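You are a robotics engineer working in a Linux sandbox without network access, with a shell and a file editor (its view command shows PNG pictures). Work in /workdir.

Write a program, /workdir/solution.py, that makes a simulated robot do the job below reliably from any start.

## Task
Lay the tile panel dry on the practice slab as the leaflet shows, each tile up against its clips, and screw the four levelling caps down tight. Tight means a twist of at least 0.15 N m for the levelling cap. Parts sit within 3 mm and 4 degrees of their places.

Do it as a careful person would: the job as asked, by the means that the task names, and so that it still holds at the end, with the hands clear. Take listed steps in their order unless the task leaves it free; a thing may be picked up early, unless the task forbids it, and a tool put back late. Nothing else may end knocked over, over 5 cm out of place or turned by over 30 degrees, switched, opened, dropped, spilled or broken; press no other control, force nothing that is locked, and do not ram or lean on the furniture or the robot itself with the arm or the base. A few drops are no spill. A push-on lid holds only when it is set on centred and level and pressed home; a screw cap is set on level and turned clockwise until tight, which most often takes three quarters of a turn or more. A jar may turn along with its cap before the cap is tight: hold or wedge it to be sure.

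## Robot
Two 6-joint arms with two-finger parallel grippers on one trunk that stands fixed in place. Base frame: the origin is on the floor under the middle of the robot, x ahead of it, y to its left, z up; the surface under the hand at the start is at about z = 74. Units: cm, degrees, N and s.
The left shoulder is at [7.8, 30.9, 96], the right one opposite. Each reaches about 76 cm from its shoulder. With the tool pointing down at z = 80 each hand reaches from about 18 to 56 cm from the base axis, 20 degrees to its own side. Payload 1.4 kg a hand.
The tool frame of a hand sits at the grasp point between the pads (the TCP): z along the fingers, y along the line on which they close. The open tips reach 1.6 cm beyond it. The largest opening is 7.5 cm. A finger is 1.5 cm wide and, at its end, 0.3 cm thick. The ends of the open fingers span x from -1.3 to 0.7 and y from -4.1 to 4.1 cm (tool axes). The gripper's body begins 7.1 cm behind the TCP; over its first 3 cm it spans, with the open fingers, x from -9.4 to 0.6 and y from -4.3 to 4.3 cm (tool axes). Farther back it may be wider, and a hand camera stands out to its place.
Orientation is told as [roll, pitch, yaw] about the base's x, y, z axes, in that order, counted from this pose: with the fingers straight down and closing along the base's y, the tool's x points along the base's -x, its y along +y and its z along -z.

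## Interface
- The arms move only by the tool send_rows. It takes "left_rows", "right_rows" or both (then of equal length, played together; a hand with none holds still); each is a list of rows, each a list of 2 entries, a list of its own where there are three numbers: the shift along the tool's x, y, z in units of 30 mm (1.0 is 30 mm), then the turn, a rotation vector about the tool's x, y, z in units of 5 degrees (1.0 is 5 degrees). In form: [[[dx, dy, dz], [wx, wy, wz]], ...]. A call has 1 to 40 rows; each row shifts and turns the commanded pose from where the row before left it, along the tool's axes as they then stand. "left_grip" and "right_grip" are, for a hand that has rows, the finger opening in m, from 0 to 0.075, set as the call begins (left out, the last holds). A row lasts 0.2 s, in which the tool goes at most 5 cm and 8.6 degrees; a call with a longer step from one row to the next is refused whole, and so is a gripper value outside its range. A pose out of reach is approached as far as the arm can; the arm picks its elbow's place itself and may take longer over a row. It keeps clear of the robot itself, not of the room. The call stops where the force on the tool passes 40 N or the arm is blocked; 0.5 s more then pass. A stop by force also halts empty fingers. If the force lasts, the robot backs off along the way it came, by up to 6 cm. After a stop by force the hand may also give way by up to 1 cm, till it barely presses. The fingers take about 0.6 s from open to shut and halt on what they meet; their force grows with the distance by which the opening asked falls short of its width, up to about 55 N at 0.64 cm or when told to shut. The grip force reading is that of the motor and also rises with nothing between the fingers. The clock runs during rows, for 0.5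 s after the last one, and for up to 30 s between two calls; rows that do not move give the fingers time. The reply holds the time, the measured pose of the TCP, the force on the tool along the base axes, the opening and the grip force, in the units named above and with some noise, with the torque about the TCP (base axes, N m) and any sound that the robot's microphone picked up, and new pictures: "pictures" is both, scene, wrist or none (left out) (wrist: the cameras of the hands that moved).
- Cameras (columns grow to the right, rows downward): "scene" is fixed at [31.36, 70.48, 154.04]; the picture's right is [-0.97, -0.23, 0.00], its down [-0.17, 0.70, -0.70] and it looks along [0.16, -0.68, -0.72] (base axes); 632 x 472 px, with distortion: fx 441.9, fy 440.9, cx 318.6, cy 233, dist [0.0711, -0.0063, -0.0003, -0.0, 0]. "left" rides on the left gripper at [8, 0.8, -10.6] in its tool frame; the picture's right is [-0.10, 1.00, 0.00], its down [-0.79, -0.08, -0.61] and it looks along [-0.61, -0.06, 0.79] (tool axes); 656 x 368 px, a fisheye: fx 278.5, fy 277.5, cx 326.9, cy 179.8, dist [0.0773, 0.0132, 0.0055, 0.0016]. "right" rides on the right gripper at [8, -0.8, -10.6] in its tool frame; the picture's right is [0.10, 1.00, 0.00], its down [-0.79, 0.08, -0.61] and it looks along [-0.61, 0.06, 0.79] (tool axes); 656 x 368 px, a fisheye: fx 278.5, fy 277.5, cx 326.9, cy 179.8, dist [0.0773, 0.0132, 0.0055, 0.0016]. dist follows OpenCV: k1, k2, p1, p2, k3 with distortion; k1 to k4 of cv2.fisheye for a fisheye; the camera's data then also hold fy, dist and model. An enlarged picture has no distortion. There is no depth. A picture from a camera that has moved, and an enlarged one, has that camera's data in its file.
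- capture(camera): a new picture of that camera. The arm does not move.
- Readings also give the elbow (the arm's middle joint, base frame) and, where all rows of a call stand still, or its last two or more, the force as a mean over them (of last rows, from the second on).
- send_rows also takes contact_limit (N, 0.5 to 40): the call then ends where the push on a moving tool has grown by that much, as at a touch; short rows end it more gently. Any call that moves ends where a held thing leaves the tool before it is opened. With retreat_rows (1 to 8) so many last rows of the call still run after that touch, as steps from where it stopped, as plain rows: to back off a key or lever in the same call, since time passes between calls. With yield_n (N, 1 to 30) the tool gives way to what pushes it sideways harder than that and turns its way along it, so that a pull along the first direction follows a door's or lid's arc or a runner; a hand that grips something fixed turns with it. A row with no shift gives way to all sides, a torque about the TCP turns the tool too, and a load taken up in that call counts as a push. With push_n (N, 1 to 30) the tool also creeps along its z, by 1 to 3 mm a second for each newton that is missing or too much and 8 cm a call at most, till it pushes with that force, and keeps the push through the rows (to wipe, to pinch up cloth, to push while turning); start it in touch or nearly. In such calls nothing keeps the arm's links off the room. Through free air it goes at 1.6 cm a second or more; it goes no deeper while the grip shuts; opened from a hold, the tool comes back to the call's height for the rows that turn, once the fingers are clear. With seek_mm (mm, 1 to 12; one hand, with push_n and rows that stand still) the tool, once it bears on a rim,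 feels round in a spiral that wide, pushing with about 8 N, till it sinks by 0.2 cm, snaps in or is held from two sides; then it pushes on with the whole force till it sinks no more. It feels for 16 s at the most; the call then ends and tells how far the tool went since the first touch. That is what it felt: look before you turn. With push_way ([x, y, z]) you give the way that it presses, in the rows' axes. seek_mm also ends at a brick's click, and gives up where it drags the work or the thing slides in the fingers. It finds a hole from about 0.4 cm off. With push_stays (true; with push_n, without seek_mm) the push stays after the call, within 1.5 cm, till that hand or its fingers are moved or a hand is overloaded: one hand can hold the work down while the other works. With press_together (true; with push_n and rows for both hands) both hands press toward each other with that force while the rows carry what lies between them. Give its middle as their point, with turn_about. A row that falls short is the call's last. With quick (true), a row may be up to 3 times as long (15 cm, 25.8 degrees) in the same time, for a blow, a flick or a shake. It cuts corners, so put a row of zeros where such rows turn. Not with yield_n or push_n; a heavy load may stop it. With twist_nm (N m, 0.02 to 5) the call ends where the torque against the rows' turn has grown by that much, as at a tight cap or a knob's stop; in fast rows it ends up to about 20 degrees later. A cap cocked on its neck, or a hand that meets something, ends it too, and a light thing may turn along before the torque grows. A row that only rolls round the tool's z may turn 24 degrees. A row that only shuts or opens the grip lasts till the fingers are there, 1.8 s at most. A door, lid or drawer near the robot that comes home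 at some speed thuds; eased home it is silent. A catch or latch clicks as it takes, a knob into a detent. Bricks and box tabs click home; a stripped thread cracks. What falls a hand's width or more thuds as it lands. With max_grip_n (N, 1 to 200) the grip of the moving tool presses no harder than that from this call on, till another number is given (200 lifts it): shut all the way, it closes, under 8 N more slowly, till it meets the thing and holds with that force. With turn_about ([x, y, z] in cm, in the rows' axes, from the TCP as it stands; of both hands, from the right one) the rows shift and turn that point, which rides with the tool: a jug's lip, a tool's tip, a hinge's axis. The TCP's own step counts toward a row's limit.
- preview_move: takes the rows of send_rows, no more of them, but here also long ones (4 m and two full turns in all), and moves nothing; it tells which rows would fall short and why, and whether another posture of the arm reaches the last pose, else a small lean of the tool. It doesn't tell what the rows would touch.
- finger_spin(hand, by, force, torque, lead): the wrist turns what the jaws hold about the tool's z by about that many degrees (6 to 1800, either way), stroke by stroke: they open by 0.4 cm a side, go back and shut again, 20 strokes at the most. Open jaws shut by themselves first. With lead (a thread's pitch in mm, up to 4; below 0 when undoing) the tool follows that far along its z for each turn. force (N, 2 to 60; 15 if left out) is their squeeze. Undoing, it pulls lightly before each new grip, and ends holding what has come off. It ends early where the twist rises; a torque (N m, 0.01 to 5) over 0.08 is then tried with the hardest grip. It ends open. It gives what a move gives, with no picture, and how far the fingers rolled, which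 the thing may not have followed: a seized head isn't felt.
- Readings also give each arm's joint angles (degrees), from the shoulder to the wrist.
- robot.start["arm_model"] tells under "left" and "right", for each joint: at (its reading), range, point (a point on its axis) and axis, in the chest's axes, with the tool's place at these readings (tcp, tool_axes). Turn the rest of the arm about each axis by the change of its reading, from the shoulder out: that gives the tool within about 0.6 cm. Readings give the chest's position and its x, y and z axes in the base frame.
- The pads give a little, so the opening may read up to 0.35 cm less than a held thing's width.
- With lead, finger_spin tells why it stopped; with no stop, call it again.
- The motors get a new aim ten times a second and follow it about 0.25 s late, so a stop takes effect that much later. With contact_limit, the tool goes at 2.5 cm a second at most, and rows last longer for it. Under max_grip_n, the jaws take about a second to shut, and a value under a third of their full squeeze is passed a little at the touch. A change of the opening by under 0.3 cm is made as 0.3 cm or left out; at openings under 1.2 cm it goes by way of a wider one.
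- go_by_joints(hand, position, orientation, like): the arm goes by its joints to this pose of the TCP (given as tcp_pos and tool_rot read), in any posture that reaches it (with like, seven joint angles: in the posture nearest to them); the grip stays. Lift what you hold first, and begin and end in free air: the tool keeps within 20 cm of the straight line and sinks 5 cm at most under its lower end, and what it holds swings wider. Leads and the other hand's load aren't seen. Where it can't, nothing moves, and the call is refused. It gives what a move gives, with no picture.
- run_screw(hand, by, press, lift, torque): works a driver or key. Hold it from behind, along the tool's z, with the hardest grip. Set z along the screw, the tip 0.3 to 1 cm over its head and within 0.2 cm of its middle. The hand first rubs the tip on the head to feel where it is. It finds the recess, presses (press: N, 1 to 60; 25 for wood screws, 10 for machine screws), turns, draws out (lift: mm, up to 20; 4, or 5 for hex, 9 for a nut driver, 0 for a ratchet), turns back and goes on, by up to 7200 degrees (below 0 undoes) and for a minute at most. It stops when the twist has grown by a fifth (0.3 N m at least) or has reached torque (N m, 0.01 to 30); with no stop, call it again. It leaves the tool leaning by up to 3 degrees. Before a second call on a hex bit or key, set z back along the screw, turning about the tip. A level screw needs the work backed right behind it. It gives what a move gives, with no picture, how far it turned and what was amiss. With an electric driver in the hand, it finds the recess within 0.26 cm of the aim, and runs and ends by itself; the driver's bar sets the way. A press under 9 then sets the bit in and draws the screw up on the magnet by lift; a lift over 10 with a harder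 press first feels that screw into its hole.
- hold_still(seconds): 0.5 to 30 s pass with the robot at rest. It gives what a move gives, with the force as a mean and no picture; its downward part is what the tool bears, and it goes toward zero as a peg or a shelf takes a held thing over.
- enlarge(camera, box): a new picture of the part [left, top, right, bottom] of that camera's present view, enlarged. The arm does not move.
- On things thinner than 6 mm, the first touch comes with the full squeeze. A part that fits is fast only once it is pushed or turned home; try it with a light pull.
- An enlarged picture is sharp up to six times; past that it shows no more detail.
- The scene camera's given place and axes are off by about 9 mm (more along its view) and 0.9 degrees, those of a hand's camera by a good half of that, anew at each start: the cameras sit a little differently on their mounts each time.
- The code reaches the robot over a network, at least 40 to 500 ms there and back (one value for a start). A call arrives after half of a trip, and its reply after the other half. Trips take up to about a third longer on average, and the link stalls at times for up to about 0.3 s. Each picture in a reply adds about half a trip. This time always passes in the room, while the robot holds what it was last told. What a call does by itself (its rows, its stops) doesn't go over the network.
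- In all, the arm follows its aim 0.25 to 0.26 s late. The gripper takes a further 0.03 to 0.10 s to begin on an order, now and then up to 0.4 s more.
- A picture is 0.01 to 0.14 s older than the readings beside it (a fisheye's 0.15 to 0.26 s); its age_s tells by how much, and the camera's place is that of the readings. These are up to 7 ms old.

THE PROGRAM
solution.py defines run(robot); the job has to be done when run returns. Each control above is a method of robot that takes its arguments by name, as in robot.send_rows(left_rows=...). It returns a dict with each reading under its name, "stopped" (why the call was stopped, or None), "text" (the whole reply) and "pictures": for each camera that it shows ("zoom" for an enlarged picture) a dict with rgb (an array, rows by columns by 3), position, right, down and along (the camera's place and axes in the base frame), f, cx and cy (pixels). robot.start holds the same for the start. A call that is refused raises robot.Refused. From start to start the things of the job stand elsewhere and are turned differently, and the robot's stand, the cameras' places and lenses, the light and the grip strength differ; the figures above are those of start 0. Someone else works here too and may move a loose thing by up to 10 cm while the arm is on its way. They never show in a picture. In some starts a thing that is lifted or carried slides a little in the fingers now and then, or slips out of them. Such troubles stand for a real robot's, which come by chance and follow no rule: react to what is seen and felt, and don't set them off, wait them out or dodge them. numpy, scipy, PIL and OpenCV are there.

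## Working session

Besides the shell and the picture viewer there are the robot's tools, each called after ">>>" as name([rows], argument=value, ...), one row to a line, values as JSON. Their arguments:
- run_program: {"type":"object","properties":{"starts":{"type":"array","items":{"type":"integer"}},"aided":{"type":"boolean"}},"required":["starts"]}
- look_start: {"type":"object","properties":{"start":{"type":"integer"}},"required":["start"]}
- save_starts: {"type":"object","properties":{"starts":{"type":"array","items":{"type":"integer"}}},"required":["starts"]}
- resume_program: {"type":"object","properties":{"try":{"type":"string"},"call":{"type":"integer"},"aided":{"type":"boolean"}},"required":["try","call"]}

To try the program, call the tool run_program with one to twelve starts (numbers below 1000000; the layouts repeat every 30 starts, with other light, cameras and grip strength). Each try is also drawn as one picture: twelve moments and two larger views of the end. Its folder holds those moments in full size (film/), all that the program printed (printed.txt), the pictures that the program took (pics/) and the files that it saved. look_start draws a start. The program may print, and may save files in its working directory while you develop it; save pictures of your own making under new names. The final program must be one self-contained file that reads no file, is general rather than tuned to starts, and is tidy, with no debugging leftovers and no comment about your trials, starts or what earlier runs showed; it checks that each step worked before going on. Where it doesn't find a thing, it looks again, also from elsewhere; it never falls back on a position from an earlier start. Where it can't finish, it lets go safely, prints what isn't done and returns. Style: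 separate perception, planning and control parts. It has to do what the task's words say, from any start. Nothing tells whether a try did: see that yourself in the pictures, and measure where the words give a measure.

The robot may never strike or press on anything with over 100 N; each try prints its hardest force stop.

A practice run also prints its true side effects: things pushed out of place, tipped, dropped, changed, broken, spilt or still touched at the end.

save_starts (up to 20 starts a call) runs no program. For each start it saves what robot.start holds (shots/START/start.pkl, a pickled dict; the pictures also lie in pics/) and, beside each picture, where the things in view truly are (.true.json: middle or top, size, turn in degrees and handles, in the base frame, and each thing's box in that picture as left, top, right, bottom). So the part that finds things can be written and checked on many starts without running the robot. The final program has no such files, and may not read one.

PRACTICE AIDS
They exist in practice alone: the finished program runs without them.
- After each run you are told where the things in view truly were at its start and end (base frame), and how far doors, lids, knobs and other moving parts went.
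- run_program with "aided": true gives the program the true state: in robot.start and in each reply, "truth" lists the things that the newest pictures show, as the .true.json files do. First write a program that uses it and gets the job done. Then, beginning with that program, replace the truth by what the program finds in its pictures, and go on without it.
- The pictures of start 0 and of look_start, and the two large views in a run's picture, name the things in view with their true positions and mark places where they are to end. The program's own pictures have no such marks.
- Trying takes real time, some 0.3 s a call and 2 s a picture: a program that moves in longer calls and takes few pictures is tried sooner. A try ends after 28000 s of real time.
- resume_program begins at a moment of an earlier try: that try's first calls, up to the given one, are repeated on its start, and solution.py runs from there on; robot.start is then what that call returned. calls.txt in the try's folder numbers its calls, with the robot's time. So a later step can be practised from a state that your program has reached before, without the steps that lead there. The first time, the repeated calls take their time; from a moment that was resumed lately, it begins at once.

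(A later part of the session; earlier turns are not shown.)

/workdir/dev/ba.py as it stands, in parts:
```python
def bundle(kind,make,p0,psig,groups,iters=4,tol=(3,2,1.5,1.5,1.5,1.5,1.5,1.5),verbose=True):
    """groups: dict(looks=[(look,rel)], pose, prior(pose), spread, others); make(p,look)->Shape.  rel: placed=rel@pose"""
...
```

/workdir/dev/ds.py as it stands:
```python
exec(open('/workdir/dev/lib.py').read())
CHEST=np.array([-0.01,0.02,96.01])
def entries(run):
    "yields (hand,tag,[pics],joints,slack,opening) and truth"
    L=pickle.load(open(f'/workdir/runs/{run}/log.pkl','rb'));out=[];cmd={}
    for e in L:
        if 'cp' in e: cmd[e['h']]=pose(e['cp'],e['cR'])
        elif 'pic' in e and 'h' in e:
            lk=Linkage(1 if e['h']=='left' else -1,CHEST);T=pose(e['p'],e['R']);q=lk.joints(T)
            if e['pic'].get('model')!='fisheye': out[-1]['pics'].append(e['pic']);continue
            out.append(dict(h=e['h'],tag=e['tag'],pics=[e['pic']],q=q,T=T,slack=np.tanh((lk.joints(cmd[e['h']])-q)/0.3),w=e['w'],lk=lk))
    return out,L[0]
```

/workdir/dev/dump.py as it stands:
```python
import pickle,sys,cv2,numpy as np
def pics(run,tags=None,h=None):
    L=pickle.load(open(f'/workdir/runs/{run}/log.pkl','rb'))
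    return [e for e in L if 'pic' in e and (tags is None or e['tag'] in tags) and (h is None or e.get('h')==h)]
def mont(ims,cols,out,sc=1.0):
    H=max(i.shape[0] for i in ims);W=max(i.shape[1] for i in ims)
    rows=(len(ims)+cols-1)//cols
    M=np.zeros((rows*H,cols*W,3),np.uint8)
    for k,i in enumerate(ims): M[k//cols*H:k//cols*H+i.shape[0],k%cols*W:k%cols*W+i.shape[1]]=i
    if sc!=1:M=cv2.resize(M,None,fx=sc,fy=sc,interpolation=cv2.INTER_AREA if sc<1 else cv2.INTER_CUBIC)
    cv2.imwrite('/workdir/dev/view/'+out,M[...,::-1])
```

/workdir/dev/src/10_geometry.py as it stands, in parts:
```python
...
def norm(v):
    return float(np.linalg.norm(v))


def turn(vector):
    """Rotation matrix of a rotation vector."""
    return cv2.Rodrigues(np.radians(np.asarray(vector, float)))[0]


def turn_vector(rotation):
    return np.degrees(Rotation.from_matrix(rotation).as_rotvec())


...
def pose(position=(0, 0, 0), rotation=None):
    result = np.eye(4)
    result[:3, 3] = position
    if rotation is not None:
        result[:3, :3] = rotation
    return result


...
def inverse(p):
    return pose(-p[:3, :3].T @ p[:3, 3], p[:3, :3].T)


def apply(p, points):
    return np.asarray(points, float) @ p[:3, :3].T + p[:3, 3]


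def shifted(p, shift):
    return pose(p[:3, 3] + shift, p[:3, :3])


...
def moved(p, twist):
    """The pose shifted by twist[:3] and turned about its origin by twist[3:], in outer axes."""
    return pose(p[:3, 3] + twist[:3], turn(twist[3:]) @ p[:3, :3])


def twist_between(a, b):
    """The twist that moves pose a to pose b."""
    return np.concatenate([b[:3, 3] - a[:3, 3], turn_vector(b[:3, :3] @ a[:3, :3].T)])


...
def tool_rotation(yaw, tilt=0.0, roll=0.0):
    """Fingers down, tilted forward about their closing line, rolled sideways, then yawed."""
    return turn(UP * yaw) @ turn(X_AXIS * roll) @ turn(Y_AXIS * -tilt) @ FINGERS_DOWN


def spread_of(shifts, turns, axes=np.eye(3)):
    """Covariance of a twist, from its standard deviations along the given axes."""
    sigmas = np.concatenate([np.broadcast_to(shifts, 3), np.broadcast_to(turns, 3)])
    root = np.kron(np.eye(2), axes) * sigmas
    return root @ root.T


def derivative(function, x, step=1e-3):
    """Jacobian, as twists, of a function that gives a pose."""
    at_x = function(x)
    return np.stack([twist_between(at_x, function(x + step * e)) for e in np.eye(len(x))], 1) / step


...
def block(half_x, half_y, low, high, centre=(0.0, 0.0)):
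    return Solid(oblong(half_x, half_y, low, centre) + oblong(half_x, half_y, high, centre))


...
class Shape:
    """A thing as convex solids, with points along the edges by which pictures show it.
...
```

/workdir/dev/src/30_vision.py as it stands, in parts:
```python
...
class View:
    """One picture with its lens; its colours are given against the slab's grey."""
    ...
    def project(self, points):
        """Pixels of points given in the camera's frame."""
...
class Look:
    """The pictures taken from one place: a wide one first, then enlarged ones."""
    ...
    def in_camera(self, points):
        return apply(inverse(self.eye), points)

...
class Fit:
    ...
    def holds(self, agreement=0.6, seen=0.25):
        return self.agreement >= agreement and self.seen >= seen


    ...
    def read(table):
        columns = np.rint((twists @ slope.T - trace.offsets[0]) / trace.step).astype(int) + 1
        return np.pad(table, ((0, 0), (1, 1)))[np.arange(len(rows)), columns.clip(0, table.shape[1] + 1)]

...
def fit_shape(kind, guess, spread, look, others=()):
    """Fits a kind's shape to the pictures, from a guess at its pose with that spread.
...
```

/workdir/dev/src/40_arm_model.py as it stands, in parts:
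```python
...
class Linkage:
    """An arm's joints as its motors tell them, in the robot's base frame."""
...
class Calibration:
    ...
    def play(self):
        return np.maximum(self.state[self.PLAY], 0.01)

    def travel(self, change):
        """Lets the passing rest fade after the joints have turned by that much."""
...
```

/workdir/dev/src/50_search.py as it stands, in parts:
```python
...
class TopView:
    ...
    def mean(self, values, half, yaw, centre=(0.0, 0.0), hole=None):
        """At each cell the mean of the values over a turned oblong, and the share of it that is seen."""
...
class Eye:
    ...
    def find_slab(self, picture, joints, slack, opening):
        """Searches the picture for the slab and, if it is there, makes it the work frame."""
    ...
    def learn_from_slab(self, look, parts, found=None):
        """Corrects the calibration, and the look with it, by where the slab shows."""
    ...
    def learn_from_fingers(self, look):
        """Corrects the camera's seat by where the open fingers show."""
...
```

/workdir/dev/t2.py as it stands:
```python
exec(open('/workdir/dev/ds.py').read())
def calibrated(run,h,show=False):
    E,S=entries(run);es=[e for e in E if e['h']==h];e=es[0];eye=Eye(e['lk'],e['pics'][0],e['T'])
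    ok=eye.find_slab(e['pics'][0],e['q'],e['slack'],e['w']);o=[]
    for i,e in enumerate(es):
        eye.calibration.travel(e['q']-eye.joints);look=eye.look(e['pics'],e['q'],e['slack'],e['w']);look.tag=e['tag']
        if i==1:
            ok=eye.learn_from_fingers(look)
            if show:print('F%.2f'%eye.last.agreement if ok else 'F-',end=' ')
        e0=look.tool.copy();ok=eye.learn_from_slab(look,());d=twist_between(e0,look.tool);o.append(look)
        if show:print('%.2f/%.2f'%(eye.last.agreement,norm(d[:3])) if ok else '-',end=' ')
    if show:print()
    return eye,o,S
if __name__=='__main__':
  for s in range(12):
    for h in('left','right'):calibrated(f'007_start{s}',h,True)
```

View /workdir/dev/view/a.png

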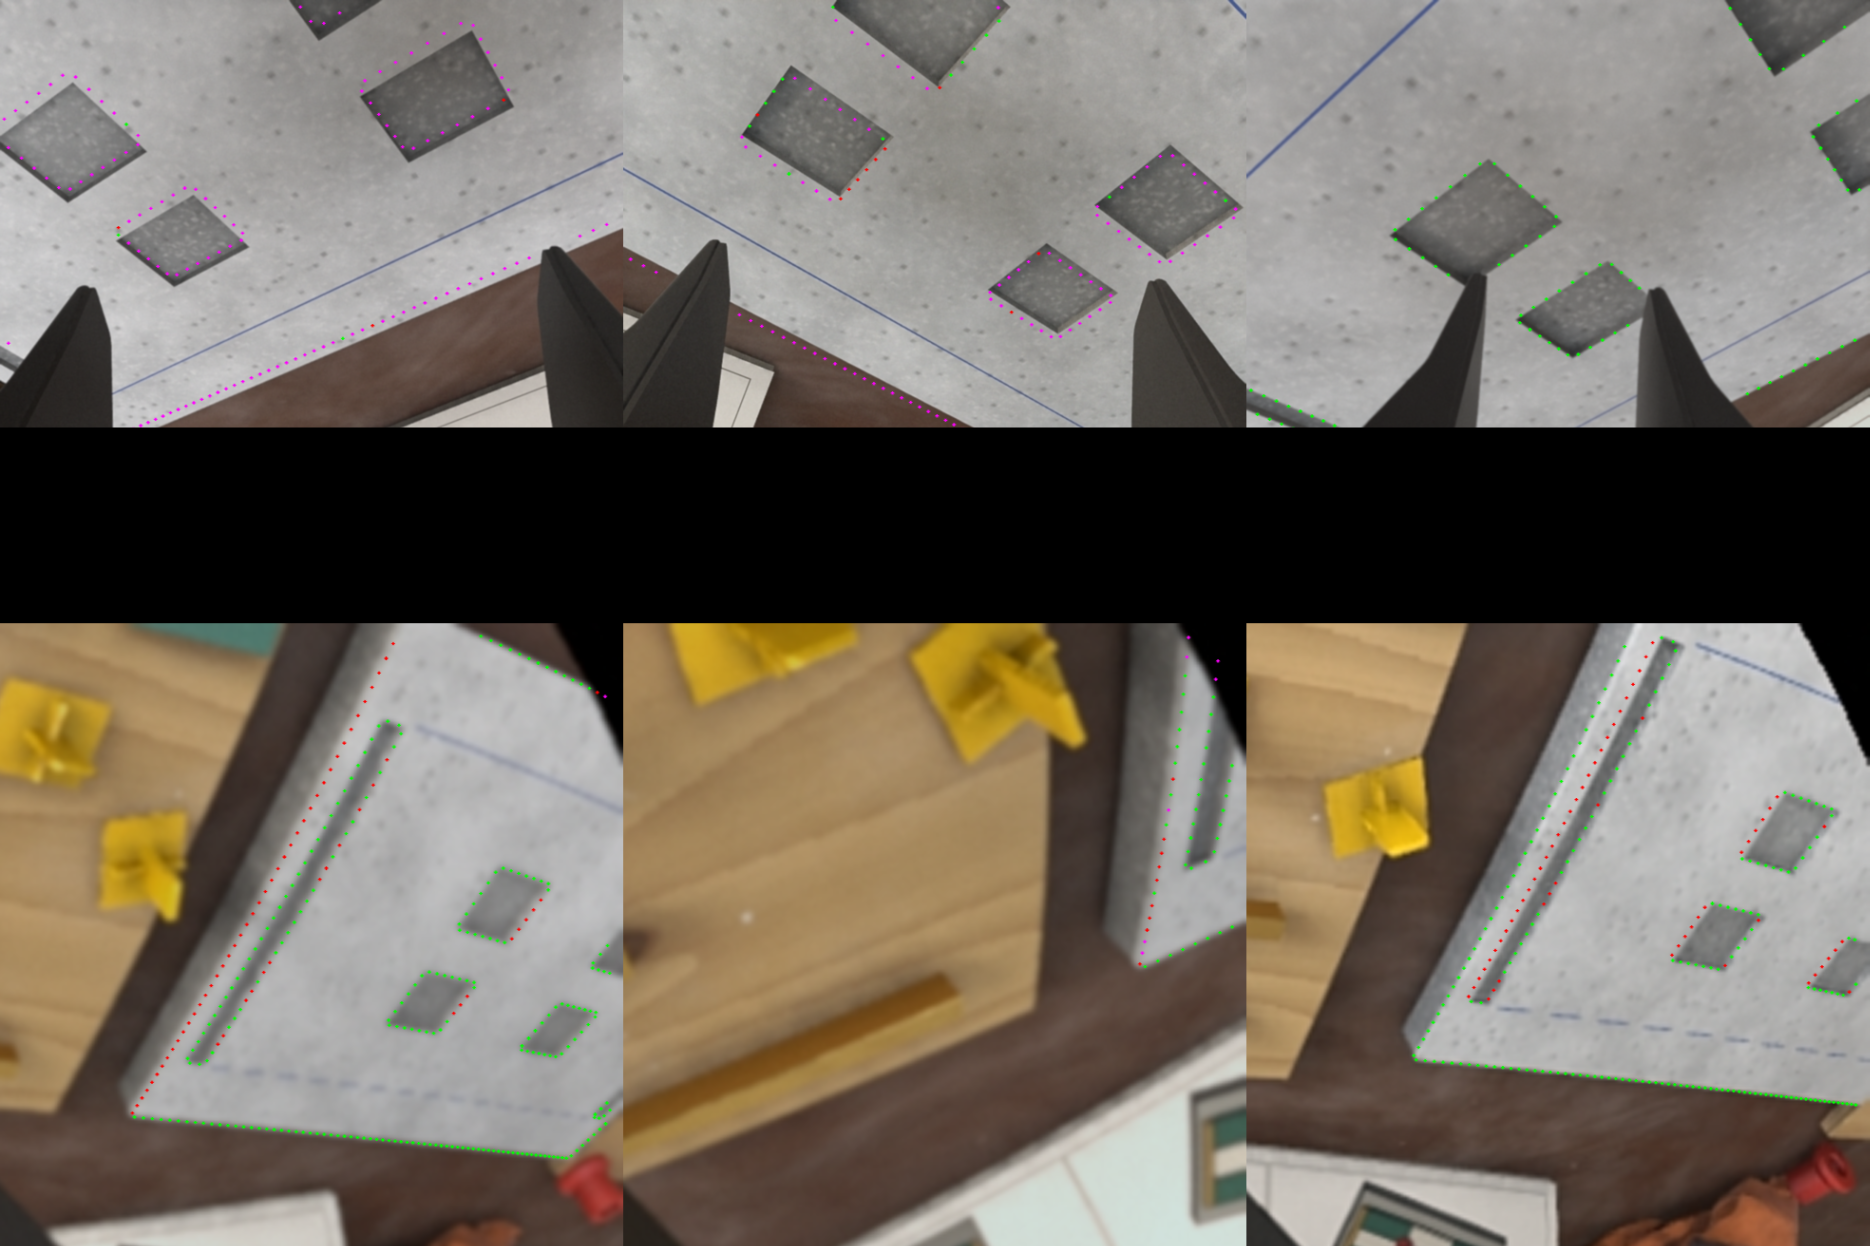

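```bash
cd /workdir/dev; cat > t9.py <<'E'
__name__='x';exec(open('/workdir/dev/t2.py').read());exec(open('ba.py').read())
for s,h in((6,'left'),(2,'right'),(3,'right')):
    E,S=entries(f'007_start{s}')
    for e in E:
        if e['h']==h and len(e['pics'])>1:
            a,b=e['pics'];print(s,h,a['position']-b['position'],np.degrees(a['along']-b['along']),a['age_s'],b['age_s'])
G=[]
for s in range(12):
    for h in('left','right'):
        eye,L,S=calibrated(f'007_start{s}',h)
        for l in L:
            l=Look(l.views[:1],l.eye,l.tool,l.opening);f=fit_shape(SLAB,np.eye(4),spread_of(.2,.5),l)
            if f.holds(.7,.5):G.append(dict(looks=[l],pose=f.pose,prior=f.pose,spread=spread_of(1,2)))
print(len(G))
def make(p,look):
    lines=rim((p[2],p[3]),p[:2],False)
    for i in(-1,1):
        for j in(-1,1):lines+=rim((i*p[4],j*5.18),p[5:7],True)
    lines+=rim((p[7],p[8]),p[9:11],True)+rim((p[7],p[11]),p[9:11],True)
    return Shape([block(*SLAB_HALF,TABLE_Z,0)],.5,lines)
bundle(SLAB,make,[11.54,17.555,0,0,2.68,1.553,1.849,0,15.996,7.925,.534,-15.996],.3,G[::2],4)
E
python3 t9.py
```

```text
6 left [ 0.01 -0.01  0.01] [ 0.05 -0.02  0.06] 0.183 0.204
6 left [ 0.04 -0.02  0.08] [ 0.03 -0.02  0.02] 0.203 0.181
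6 left [0. 0. 0.] [0.01 0.02 0.01] 0.2 0.188
2 right [ 0.01  0.01 -0.02] [0.05 0.   0.05] 0.211 0.223
2 right [0. 0. 0.] [0.01 0.02 0.01] 0.227 0.218
2 right [-0.01 -0.01  0.  ] [ 0.    0.01 -0.01] 0.212 0.207
3 right [ 0.   -0.01  0.  ] [ 0.   -0.01 -0.01] 0.219 0.205
3 right [-0.01  0.01  0.  ] [ 0.01  0.01 -0.01] 0.209 0.221
3 right [-0.03 -0.01 -0.01] [-0.05  0.01 -0.05] 0.201 0.19
206
0 med 0.25 sup 0.98 
1 med 0.26 sup 0.98 
2 med 0.25 sup 0.98 
3 med 0.25 sup 0.98 [11.538, 17.564, -0.003, 0.01, 2.679, 1.558, 1.85, 0.005, 15.998, 7.917, 0.533, -15.986]
sig [0.004, 0.005, 0.002, 0.003, 0.002, 0.001, 0.001, 0.005, 0.005, 0.006, 0.001, 0.005]
```

```bash
cd /workdir/dev; cat > src/70_arm.py <<'E'


# =============================================================================
# Control: moving a soft arm whose joints stick
# =============================================================================

ROW_SHIFT, ROW_TURN, MOST_ROWS = 30.0 / 10, 5.0, 40
STILL_ROW = [[0.0, 0.0, 0.0], [0.0, 0.0, 0.0]]


def read_pose(reply, hand):
    rotation = Rotation.from_euler("xyz", reply[hand + "_tool_rot"], degrees=True).as_matrix()
    return pose(reply[hand + "_tcp_pos"], rotation @ FINGERS_DOWN)


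def eased(count):
    """Shares of a way for that many rows, starting and ending gently."""
    speeds = np.minimum(np.minimum(np.arange(1, count + 1), np.arange(count, 0, -1)), 3)
    return np.cumsum(speeds) / speeds.sum()


class Arm:
    """One arm. Friction makes each joint trail its command by an angle that depends on the way
    it turns; the arm learns these angles and leads its commands by them."""

    def __init__(self, robot, hand):
        self.robot, self.hand, self.side = robot, hand, 1 if hand == "left" else -1
        start = robot.start
        self.linkage = Linkage(self.side, start["chest position"])
        self.eye = Eye(self.linkage, start["pictures"][hand], read_pose(start, hand))
        self.calibration = self.eye.calibration
        self.leads = np.array([[-0.52, -2.0, -1.4, -0.65, -0.7, -0.8], [0.52, 1.65, 0.5, 1.1, 0.75, 0.8]])
        self.aim = read_pose(start, hand)
        self.joints, self.slack = self.linkage.joints(self.aim), np.zeros(6)
        self._take(start)

    @property
    def tool(self):
        return self.calibration.tool(self.joints, self.slack)

    @property
    def posture(self):
        """The joints' readings without their play."""
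        return self.joints - self.calibration.play * self.slack

    def _take(self, reply):
        """Takes up the readings of a reply; the joints and the tool's pose refine each other."""
        coarse = np.delete(reply[self.hand + "_joint angles"], 2)
        weights = 1 / np.array([0.006] * 3 + [0.03] * 3)
        slope = derivative(self.linkage.tool, coarse) * weights[:, None]
        misfit = twist_between(self.linkage.tool(coarse), read_pose(reply, self.hand)) * weights
        joints = coarse + np.linalg.solve(slope.T @ slope + np.eye(6) / 0.03 ** 2, slope.T @ misfit)
        self.slack = np.clip(self.slack + (joints - self.joints) / self.calibration.play, -1, 1)
        self.calibration.travel(joints - self.joints)
        self.joints = joints
        self.opening = reply[self.hand + "_grip_width"]
        self.force = np.array(reply[self.hand + "_contact_force"])
        self.moment = np.array(reply[self.hand + "_moment"])
        return reply

    def _rows(self, aims):
        rows = []
        for aim in aims:
            step = inverse(self.aim) @ aim
            shift, spin = step[:3, 3], turn_vector(step[:3, :3])
            parts = max(1, math.ceil(norm(shift) / 4.9), math.ceil(norm(spin) / 8.5))
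            for i in range(parts):
                along = turn(spin * i / parts).T @ shift / parts
                rows.append([(along / ROW_SHIFT).tolist(), (spin / parts / ROW_TURN).tolist()])
            self.aim = aim
        return rows

    def send(self, commands, opening=None, **options):
        """Plays joint commands as rows. Gives the last reply."""
        rows = self._rows([self.linkage.tool(command) for command in commands])
        if opening is not None:
            options[self.hand + "_grip"] = min(max(opening, 0.0), WIDEST_OPENING) / 100
        for first in range(0, len(rows), MOST_ROWS):
            reply = self._take(self.robot.send_rows(**{self.hand + "_rows": rows[first:first + MOST_ROWS]}, **options))
            if reply["stopped"] or "out of reach" in reply["text"] or options.keys() & {"push_n", "yield_n"}:
                self.take_aim()
                break
        return reply

    def take_aim(self):
        """Sets the command anew where the arm stands, after the robot has changed it by itself."""
        self.aim = self.linkage.tool(self.joints + self.leads.mean(axis=0))
        angles = Rotation.from_matrix(self.aim[:3, :3] @ FINGERS_DOWN).as_euler("xyz", degrees=True)
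        self._take(self.robot.go_by_joints(hand=self.hand, position=self.aim[:3, 3].tolist(), orientation=angles.tolist(),
                                           like=np.insert(self.joints, 2, 0.0).tolist()))

    @property
    def command(self):
        return self.linkage.joints(self.aim)

    def lead(self, directions):
        return np.where(directions > 0, self.leads[1], self.leads[0])

    def follow(self, postures, speed=2.0, opening=None, rest=0, free=True, **options):
        """Moves through the postures at about that many cm a row."""
        way = np.array([self.posture, *postures])
        tools = [self.linkage.tool(posture) for posture in way]
        steps = [twist_between(a, b) for a, b in zip(tools, tools[1:])]
        lengths = np.cumsum([0.0] + [max(norm(s[:3]) / speed, norm(s[3:]) / min(3 * speed, 7.5), 1e-6) for s in steps])
        count = math.ceil(lengths[-1] + min(lengths[-1], 2))
        timed = np.stack([np.interp(np.r_[0, eased(count)] * lengths[-1], lengths, angles) for angles in way.T], 1)
        commands, directions, run = self._led(timed)
        reply = self.send(commands + commands[-1:] * rest, opening, **options)
        if free and not reply["stopped"]:
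            self._learn_leads(directions, run)
        return reply

    def _led(self, timed):
        """Commands that lead each joint along its timed angles. Small turns back are left out."""
        ahead, directions, run = self.command - timed[0], np.zeros(6), np.zeros(6)
        commands, held = [], timed[0].copy()
        for i, posture in enumerate(timed[1:], 1):
            coming = np.sign(timed[i:] - timed[i - 1:-1])
            same_way = np.cumprod(coming == coming[0], axis=0).sum(axis=0)
            stretch = timed[i - 1 + same_way, np.arange(6)] - held
            going = (np.abs(stretch) > 0.08) | (coming[0] == directions)
            going &= (posture - held) * coming[0] > 0
            run = np.where(going, np.where(coming[0] == directions, run, 0) + np.abs(posture - held), run)
            directions = np.where(going, coming[0], directions)
            ahead = np.where(going, self.lead(directions) + self.calibration.play * directions, ahead)
            if i == 1:
                commands.append(held + ahead)
            held = np.where(going, posture, held)
            commands.append(held + ahead)
        return commands, directions, run

    def _learn_leads(self, directions, run):
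        trailing = self.command - self.joints
        for j in np.flatnonzero(run > 1.5):
            side = int(directions[j] > 0)
            self.leads[side, j] += 0.15 * np.clip(trailing[j] - self.leads[side, j], -0.6, 0.6)
            self.slack[j] = directions[j]

    def settle(self, target, point, tolerance, turn_tolerance=1.0, tries=6):
        """Creeps until a point of the tool frame is that close to where the target pose has it."""
        about = pose(point)
        scale = 1 / np.concatenate([np.broadcast_to(tolerance, 3), np.broadcast_to(turn_tolerance, 3)])
        for attempt in range(tries + 1):
            misfit = twist_between(self.tool @ about, target @ about) * scale
            if np.abs(misfit).max() <= 1 or attempt == tries:
                return np.abs(misfit).max() <= 1
            slope = derivative(lambda joints: self.calibration.tool(joints, self.slack) @ about, self.joints)
            self.send([self._creep(slope * scale[:, None], misfit)])

    def _creep(self, slope, misfit):
        """The command that best takes the misfit away, with as few joints moved and reversed as may be."""
        ahead = self.command - self.joints
        doubts = np.linalg.norm(slope, axis=0)
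        best = None
        for chosen in itertools.product((0.0, 1.0), repeat=6):
            used = slope * chosen
            change = np.linalg.solve(used.T @ used + 0.3 * np.eye(6), used.T @ misfit)
            short = np.sign(change) * (self.lead(change) - ahead)
            scatter = (0.07 + 0.07 * np.clip(short, 0, 2)) * doubts * chosen
            cost = norm(misfit - used @ change) ** 2 + 0.5 * norm(scatter) ** 2 + 0.3 * norm(change) ** 2
            if any(chosen) and (best is None or cost < best[0]):
                best = cost, change, np.maximum(short, 0) * 0.92
        _, change, short = best
        direction = np.sign(change)
        return self.command + change + direction * (short + self.calibration.play * (1 - direction * self.slack))

    def relax(self):
        """Takes the push out of the arm, so that it stays put when it is freed."""
        self.send([self.joints + self.leads.mean(axis=0)])

    def grip(self, opening, force=None):
        self.send([self.command], opening, **({"max_grip_n": force} if force else {}))

    def look(self, closely=None):
        """Takes a picture and, if points are given, an enlarged one round them."""
        reply = self._take(self.robot.capture(camera=self.hand))
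        look = self.eye.look([reply["pictures"][self.hand]], self.joints, self.slack, self.opening)
        if closely is not None:
            self.enlarge(look, closely)
        return look

    def enlarge(self, look, points):
        wide = look.views[0]
        pixels = wide.project(look.in_camera(points))
        half = np.clip(np.ptp(pixels, axis=0).max() / 2 + 12, 60, 150)
        middle = np.clip((pixels.min(axis=0) + pixels.max(axis=0)) / 2, half, wide.size - half)
        box = [int(v) for v in (*(middle - half), *(middle + half))]
        look.views.append(View(self.robot.enlarge(camera=self.hand, box=box)["pictures"]["zoom"], self.eye.grey))
E
cat > rec.py <<'E'


# ---- dev recorder
import pickle as _pk
class _Rec:
    def __init__(s,robot):
        s._r=robot;s.Refused=robot.Refused;s.start=robot.start;s._f=open('rec.pkl','wb');s.n=0;s._put('start',{},robot.start)
    def _put(s,name,kw,r):
        r=dict(r);r['pictures']={k:{a:b for a,b in p.items() if a!='rgb'} for k,p in r.get('pictures',{}).items()}
        _pk.dump((name,kw,r),s._f);s._f.flush()
    def note(s,**kw):_pk.dump(('note',kw,s.n),s._f);s._f.flush()
    def __getattr__(s,name):
        f=getattr(s._r,name)
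        def g(**kw):
            try:r=f(**kw)
            except s.Refused as e:
                _pk.dump(('refused',kw,str(e)),s._f);raise
            s.n+=1;s._put(name,kw,r);return r
        return g
_run=run
def run(robot):
    global REC
    REC=_Rec(robot);_run(REC)
E
cat > mk.sh <<'E'
#!/bin/bash
# mk.sh [experiment.py] : builds solution.py with recorder; "final" builds the clean one
cd /workdir/dev
if [ "$1" = final ]; then cat src/*.py | grep -v '# DEV$' > ../solution.py
else cat src/*.py $1 rec.py > ../solution.py; fi
python3 -m py_compile ../solution.py && wc -l ../solution.py
E
chmod +x mk.sh
cat >> lib.py <<'E'
def records(run):
    d=run if run.startswith('/') else '/workdir/runs/'+run;out=[];n=0
    with open(d+'/rec.pkl','rb') as f:
        while True:
            try:e=pickle.load(f)
            except EOFError:break
            if e[0] not in('note','refused'):
                if e[0]!='start':n+=1
                e[2]['_n']=n;e[2]['_d']=d
            out.append(e)
    return out
def with_rgb(r):
    r=dict(r);r['pictures']={k:dict(p,rgb=cv2.imread(f"{r['_d']}/pics/{r['_n']:03d}_{k}.png")[...,::-1].copy()) for k,p in r['pictures'].items()};return r
class End(BaseException):pass
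class Replay:
    class Refused(Exception):pass
    def __init__(s,run,stop=None):
        s.L=[e for e in records(run) if e[0]!='note'];s.start=with_rgb(s.L[0][2]);s.i=0;s.n=0;s.stop=stop
    def note(s,**kw):pass
    def __getattr__(s,name):
        def g(**kw):
            s.i+=1
            if s.i>=len(s.L) or (s.stop and s.n>=s.stop):raise End('end')
            e=s.L[s.i]
            if e[0]=='refused':raise s.Refused(e[2])
            if e[0]!=name:raise End(f'diverged at {s.n+1}: {name} vs {e[0]}')
            s.n+=1;return with_rgb(e[2])
        return g
E
cat > exp/e5.py <<'E'


np.set_printoptions(precision=2,suppress=True,linewidth=170)
def goto(a,T,speed=3.0,rest=0,**kw):
    q0,q1=a.posture,a.calibration.joints(T)
    return a.follow([q0+(q1-q0)*s for s in np.linspace(0,1,11)[1:]],speed,rest=rest,**kw)
def line(a,T,speed=1.0,**kw):
    T0=a.tool;tw=twist_between(T0,T)
    return a.follow([a.calibration.joints(moved(T0,tw*s)) for s in np.linspace(0,1,7)[1:]],speed,**kw)
def see(a,tag,closely=None):
    p=a.tool;l=a.look(closely);ok=a.eye.learn_from_slab(l,())
    REC.note(tag=tag,ok=ok,pred=p,tool=l.tool,q=a.joints,slack=a.slack,cmd=a.command,eye=l.eye,w=a.opening,state=a.calibration.state.copy());return l
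def run(robot):
    a=Arm(robot,'right');l=Arm(robot,'left')
    goto(l,pose((28,42,96-76.2),tool_rotation(0)))
    goto(a,pose((36,-12,97-76.2),tool_rotation(20,10)),rest=2)
    r=a._take(robot.capture(camera='right'));print(a.eye.find_slab(r['pictures']['right'],a.joints,a.slack,a.opening))
    k=a.look(apply(a.tool,[(0,4.5,1.5),(0,-4.5,-2)]));print(a.eye.learn_from_fingers(k))
    for P,R,sp in(((-6,-4,10),(30,10),4.5),((-6,-6,7),(85,0,-10),3),((-7,-5,8),(-40,15),3),((-4,-4,5),(10,20),2)):
        goto(a,pose(P,tool_rotation(*R)),sp)
        for i in range(4):see(a,f'settle{i}');REC.note(tag='t',t=a.robot.hold_still(seconds=0.5)['time'] if i==2 else 0)
    T=a.tool
    for j,st in((0,.15),(4,.15),(3,.15),(5,.15)):
        for sg in(1,-1):
            e=np.eye(6)[j]*sg;c=a.command;c[j]=a.joints[j]+a.lead(e)[j]
            for i in range(5):
                c=c+e*st;a.send([c,c]);see(a,f'play{j}')
    rng=np.random.default_rng(1)
    for i in range(8):
        T=pose(np.array((-5,-5,3.5))+rng.normal(size=3)*(1.5,1.5,0.3),tool_rotation(10+rng.normal()*5,15))
        n=REC.n;line(a,shifted(T,UP*2),2);line(a,T);e=twist_between(a.tool,T);ok=a.settle(T,(0,0,1),0.05,0.6);see(a,'servo')
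        print('servo',e[:3],ok,REC.n-n-3,twist_between(a.tool,T))
    for tilt in(0,20):
        line(a,pose((-7,-10,3.0),tool_rotation(20,tilt)),2,opening=3);see(a,'pre')
        T=a.tool
        for z in(1.9,1.6,1.3,1.0,0.6,0.0):
            line(a,pose((*T[:2,3],z),T[:3,:3]),0.3,free=False,rest=1);see(a,'down')
            tips=apply(a.tool,[(x,y,1.34) for x in(-.56,.55) for y in(-1.6,1.6)]);print('down',tilt,z,a.tool[:3,3],tips[:,2],a.force)
        line(a,shifted(T,UP),1)
    print(a.leads,a.calibration.state[6:12])
E
./mk.sh exp/e5.py
```

```text
1054 ../solution.py
```

>>> run_program(starts=[4,11,2])

```text
start 4: the program crashed; ended at 4 s after 3 calls; force stops 0; side effects: none; picture: runs/008_start4/film.png
truly, at the start (base frame, cm): black brick tile middle [37.7, -34.1, 75.7], turned -3.0 degrees; white brick tile middle [39.3, 31.0, 75.7], turned 0.0 degrees; white brick tile middle [52.0, 39.0, 75.7], turned 2.0 degrees; white brick tile middle [33.4, -43.7, 75.7], turned -16.0 degrees; green brick tile middle [39.3, 39.0, 75.7], turned 0.0 degrees; green brick tile middle [39.3, 23.0, 75.7], turned 2.0 degrees; white brick tile middle [52.0, 23.0, 75.7], turned -2.0 degrees; green brick tile middle [52.0, 31.0, 75.7], turned 0.0 degrees; green brick tile middle [31.6, -25.9, 75.7], turned -2.0 degrees; levelling clip middle [50.4, -23.3, 76.8], turned 61.0 degrees; levelling clip middle [47.9, -31.3, 76.8], turned -1.0 degrees; levelling clip middle [42.7, -41.1, 76.8], turned -9.0 degrees; levelling clip middle [47.8, -42.9, 76.8], turned -1.0 degrees; edge trim middle [54.9, -34.3, 75.9], turned -1.0 degrees; edge trim middle [60.2, -40.0, 75.9], turned -170.0 degrees; levelling cap middle [62.0, 40.0, 76.9], turned -90.0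 degrees
truly, at the end (base frame, cm): black brick tile middle [37.7, -34.1, 75.7], turned -3.0 degrees; white brick tile middle [39.3, 31.0, 75.7], turned 0.0 degrees; white brick tile middle [52.0, 39.0, 75.7], turned 2.0 degrees; white brick tile middle [33.4, -43.7, 75.7], turned -16.0 degrees; green brick tile middle [39.3, 39.0, 75.7], turned 0.0 degrees; green brick tile middle [39.3, 23.0, 75.7], turned 2.0 degrees; white brick tile middle [52.0, 23.0, 75.7], turned -2.0 degrees; green brick tile middle [52.0, 31.0, 75.7], turned 0.0 degrees; green brick tile middle [31.6, -25.9, 75.7], turned -2.0 degrees; levelling clip middle [50.4, -23.3, 76.8], turned 61.0 degrees; levelling clip middle [47.9, -31.3, 76.8], turned -1.0 degrees; levelling clip middle [42.7, -41.1, 76.8], turned -9.0 degrees; levelling clip middle [47.8, -42.9, 76.8], turned -1.0 degrees; edge trim middle [54.9, -34.3, 75.9], turned -1.0 degrees; edge trim middle [60.2, -40.0, 75.9], turned -170.0 degrees; levelling cap middle [62.0, 40.0, 76.9], turned -90.0 degrees
Traceback (most recent call last):
  File "solution.py", line 1054, in run
    REC=_Rec(robot);_run(REC)
                    ~~~~^^^^^
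  File "solution.py", line 1008, in run
    r=a._take(robot.capture(camera='right'));print(a.eye.find_slab(r['pictures']['right'],a.joints,a.slack,a.opening))
  File "solution.py", line 851, in _take
    coarse = np.delete(reply[self.hand + "_joint angles"], 2)
                       ~~~~~^^^^^^^^^^^^^^^^^^^^^^^^^^^^^
KeyError: 'right_joint angles'

start 11: the program crashed; ended at 4 s after 3 calls; force stops 0; side effects: none; picture: runs/008_start11/film.png
truly, at the start (base frame, cm): black brick tile middle [32.3, -27.7, 75.7], turned -6.0 degrees; white brick tile middle [34.3, 36.0, 75.7], turned 0.0 degrees; white brick tile middle [47.0, 44.0, 75.7], turned 2.0 degrees; white brick tile middle [30.0, -38.8, 75.7], turned -104.0 degrees; green brick tile middle [34.3, 44.0, 75.7], turned 0.0 degrees; green brick tile middle [26.4, 24.6, 75.3], turned -92.0 degrees; white brick tile middle [47.0, 28.0, 75.7], turned -2.0 degrees; green brick tile middle [47.0, 36.0, 75.7], turned 0.0 degrees; green brick tile middle [32.9, -19.8, 75.7], turned -2.0 degrees; levelling clip middle [43.1, -19.8, 76.8], turned -4.0 degrees; levelling clip middle [41.4, -24.7, 76.8], turned -93.0 degrees; levelling clip middle [42.3, -31.4, 76.8], turned -4.0 degrees; levelling clip middle [40.0, -39.7, 76.8], turned -149.0 degrees; edge trim middle [49.5, -29.0, 75.9], turned -4.0 degrees; edge trim middle [54.9, -29.4, 75.9], turned -4.0 degrees; levelling cap middle [57.0, 45.0, 76.9], turned -90.0 degrees
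truly, at the end (base frame, cm): black brick tile middle [32.3, -27.7, 75.7], turned -6.0 degrees; white brick tile middle [34.3, 36.0, 75.7], turned 0.0 degrees; white brick tile middle [47.0, 44.0, 75.7], turned 2.0 degrees; white brick tile middle [30.0, -38.8, 75.7], turned -104.0 degrees; green brick tile middle [34.3, 44.0, 75.7], turned 0.0 degrees; green brick tile middle [26.4, 24.6, 75.3], turned -92.0 degrees; white brick tile middle [47.0, 28.0, 75.7], turned -2.0 degrees; green brick tile middle [47.0, 36.0, 75.7], turned 0.0 degrees; green brick tile middle [32.9, -19.8, 75.7], turned -2.0 degrees; levelling clip middle [43.1, -19.8, 76.8], turned -4.0 degrees; levelling clip middle [41.4, -24.7, 76.8], turned -93.0 degrees; levelling clip middle [42.3, -31.4, 76.8], turned -4.0 degrees; levelling clip middle [40.0, -39.7, 76.8], turned -149.0 degrees; edge trim middle [49.5, -29.0, 75.9], turned -4.0 degrees; edge trim middle [54.9, -29.4, 75.9], turned -4.0 degrees; levelling cap middle [57.0, 45.0, 76.9], turned -90.0 degrees
Traceback (most recent call last):
  File "solution.py", line 1054, in run
    REC=_Rec(robot);_run(REC)
                    ~~~~^^^^^
  File "solution.py", line 1008, in run
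    r=a._take(robot.capture(camera='right'));print(a.eye.find_slab(r['pictures']['right'],a.joints,a.slack,a.opening))
  File "solution.py", line 851, in _take
    coarse = np.delete(reply[self.hand + "_joint angles"], 2)
                       ~~~~~^^^^^^^^^^^^^^^^^^^^^^^^^^^^^
KeyError: 'right_joint angles'

start 2: the program crashed; ended at 7 s after 3 calls; force stops 0; side effects: none; picture: runs/008_start2/film.png
truly, at the start (base frame, cm): black brick tile middle [42.2, -37.2, 75.7], turned -2.0 degrees; white brick tile middle [44.3, 26.0, 75.7], turned 0.0 degrees; white brick tile middle [57.0, 34.0, 75.7], turned 2.0 degrees; white brick tile middle [37.6, -47.6, 75.7], turned 131.0 degrees; green brick tile middle [44.3, 34.0, 75.7], turned 0.0 degrees; green brick tile middle [44.3, 18.0, 75.7], turned 2.0 degrees; white brick tile middle [57.0, 18.0, 75.7], turned -2.0 degrees; green brick tile middle [57.0, 26.0, 75.7], turned 0.0 degrees; green brick tile middle [42.2, -29.2, 75.7], turned 2.0 degrees; levelling clip middle [52.3, -27.3, 76.8], turned 84.0 degrees; levelling clip middle [52.4, -34.3, 76.8], turned 0.0 degrees; levelling clip middle [52.4, -40.1, 76.8], turned 0.0 degrees; levelling clip middle [49.5, -46.1, 76.8], turned -180.0 degrees; edge trim middle [58.2, -34.7, 75.9], turned -166.0 degrees; edge trim middle [64.9, -37.2, 75.9], turned 0.0 degrees; levelling cap middle [67.0, 35.0, 76.9], turned -90.0 degrees
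truly, at the end (base frame, cm): black brick tile middle [42.2, -37.2, 75.7], turned -2.0 degrees; white brick tile middle [44.3, 26.0, 75.7], turned 0.0 degrees; white brick tile middle [57.0, 34.0, 75.7], turned 2.0 degrees; white brick tile middle [37.6, -47.6, 75.7], turned 131.0 degrees; green brick tile middle [44.3, 34.0, 75.7], turned 0.0 degrees; green brick tile middle [44.3, 18.0, 75.7], turned 2.0 degrees; white brick tile middle [57.0, 18.0, 75.7], turned -2.0 degrees; green brick tile middle [57.0, 26.0, 75.7], turned 0.0 degrees; green brick tile middle [42.2, -29.2, 75.7], turned 2.0 degrees; levelling clip middle [52.3, -27.3, 76.8], turned 84.0 degrees; levelling clip middle [52.4, -34.3, 76.8], turned 0.0 degrees; levelling clip middle [52.4, -40.1, 76.8], turned 0.0 degrees; levelling clip middle [49.5, -46.1, 76.8], turned -180.0 degrees; edge trim middle [58.2, -34.7, 75.9], turned -166.0 degrees; edge trim middle [64.9, -37.2, 75.9], turned 0.0 degrees; levelling cap middle [67.0, 35.0, 76.9], turned -90.0 degrees
Traceback (most recent call last):
  File "solution.py", line 1054, in run
    REC=_Rec(robot);_run(REC)
                    ~~~~^^^^^
  File "solution.py", line 1008, in run
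    r=a._take(robot.capture(camera='right'));print(a.eye.find_slab(r['pictures']['right'],a.joints,a.slack,a.opening))
  File "solution.py", line 851, in _take
    coarse = np.delete(reply[self.hand + "_joint angles"], 2)
                       ~~~~~^^^^^^^^^^^^^^^^^^^^^^^^^^^^^
KeyError: 'right_joint angles'
```

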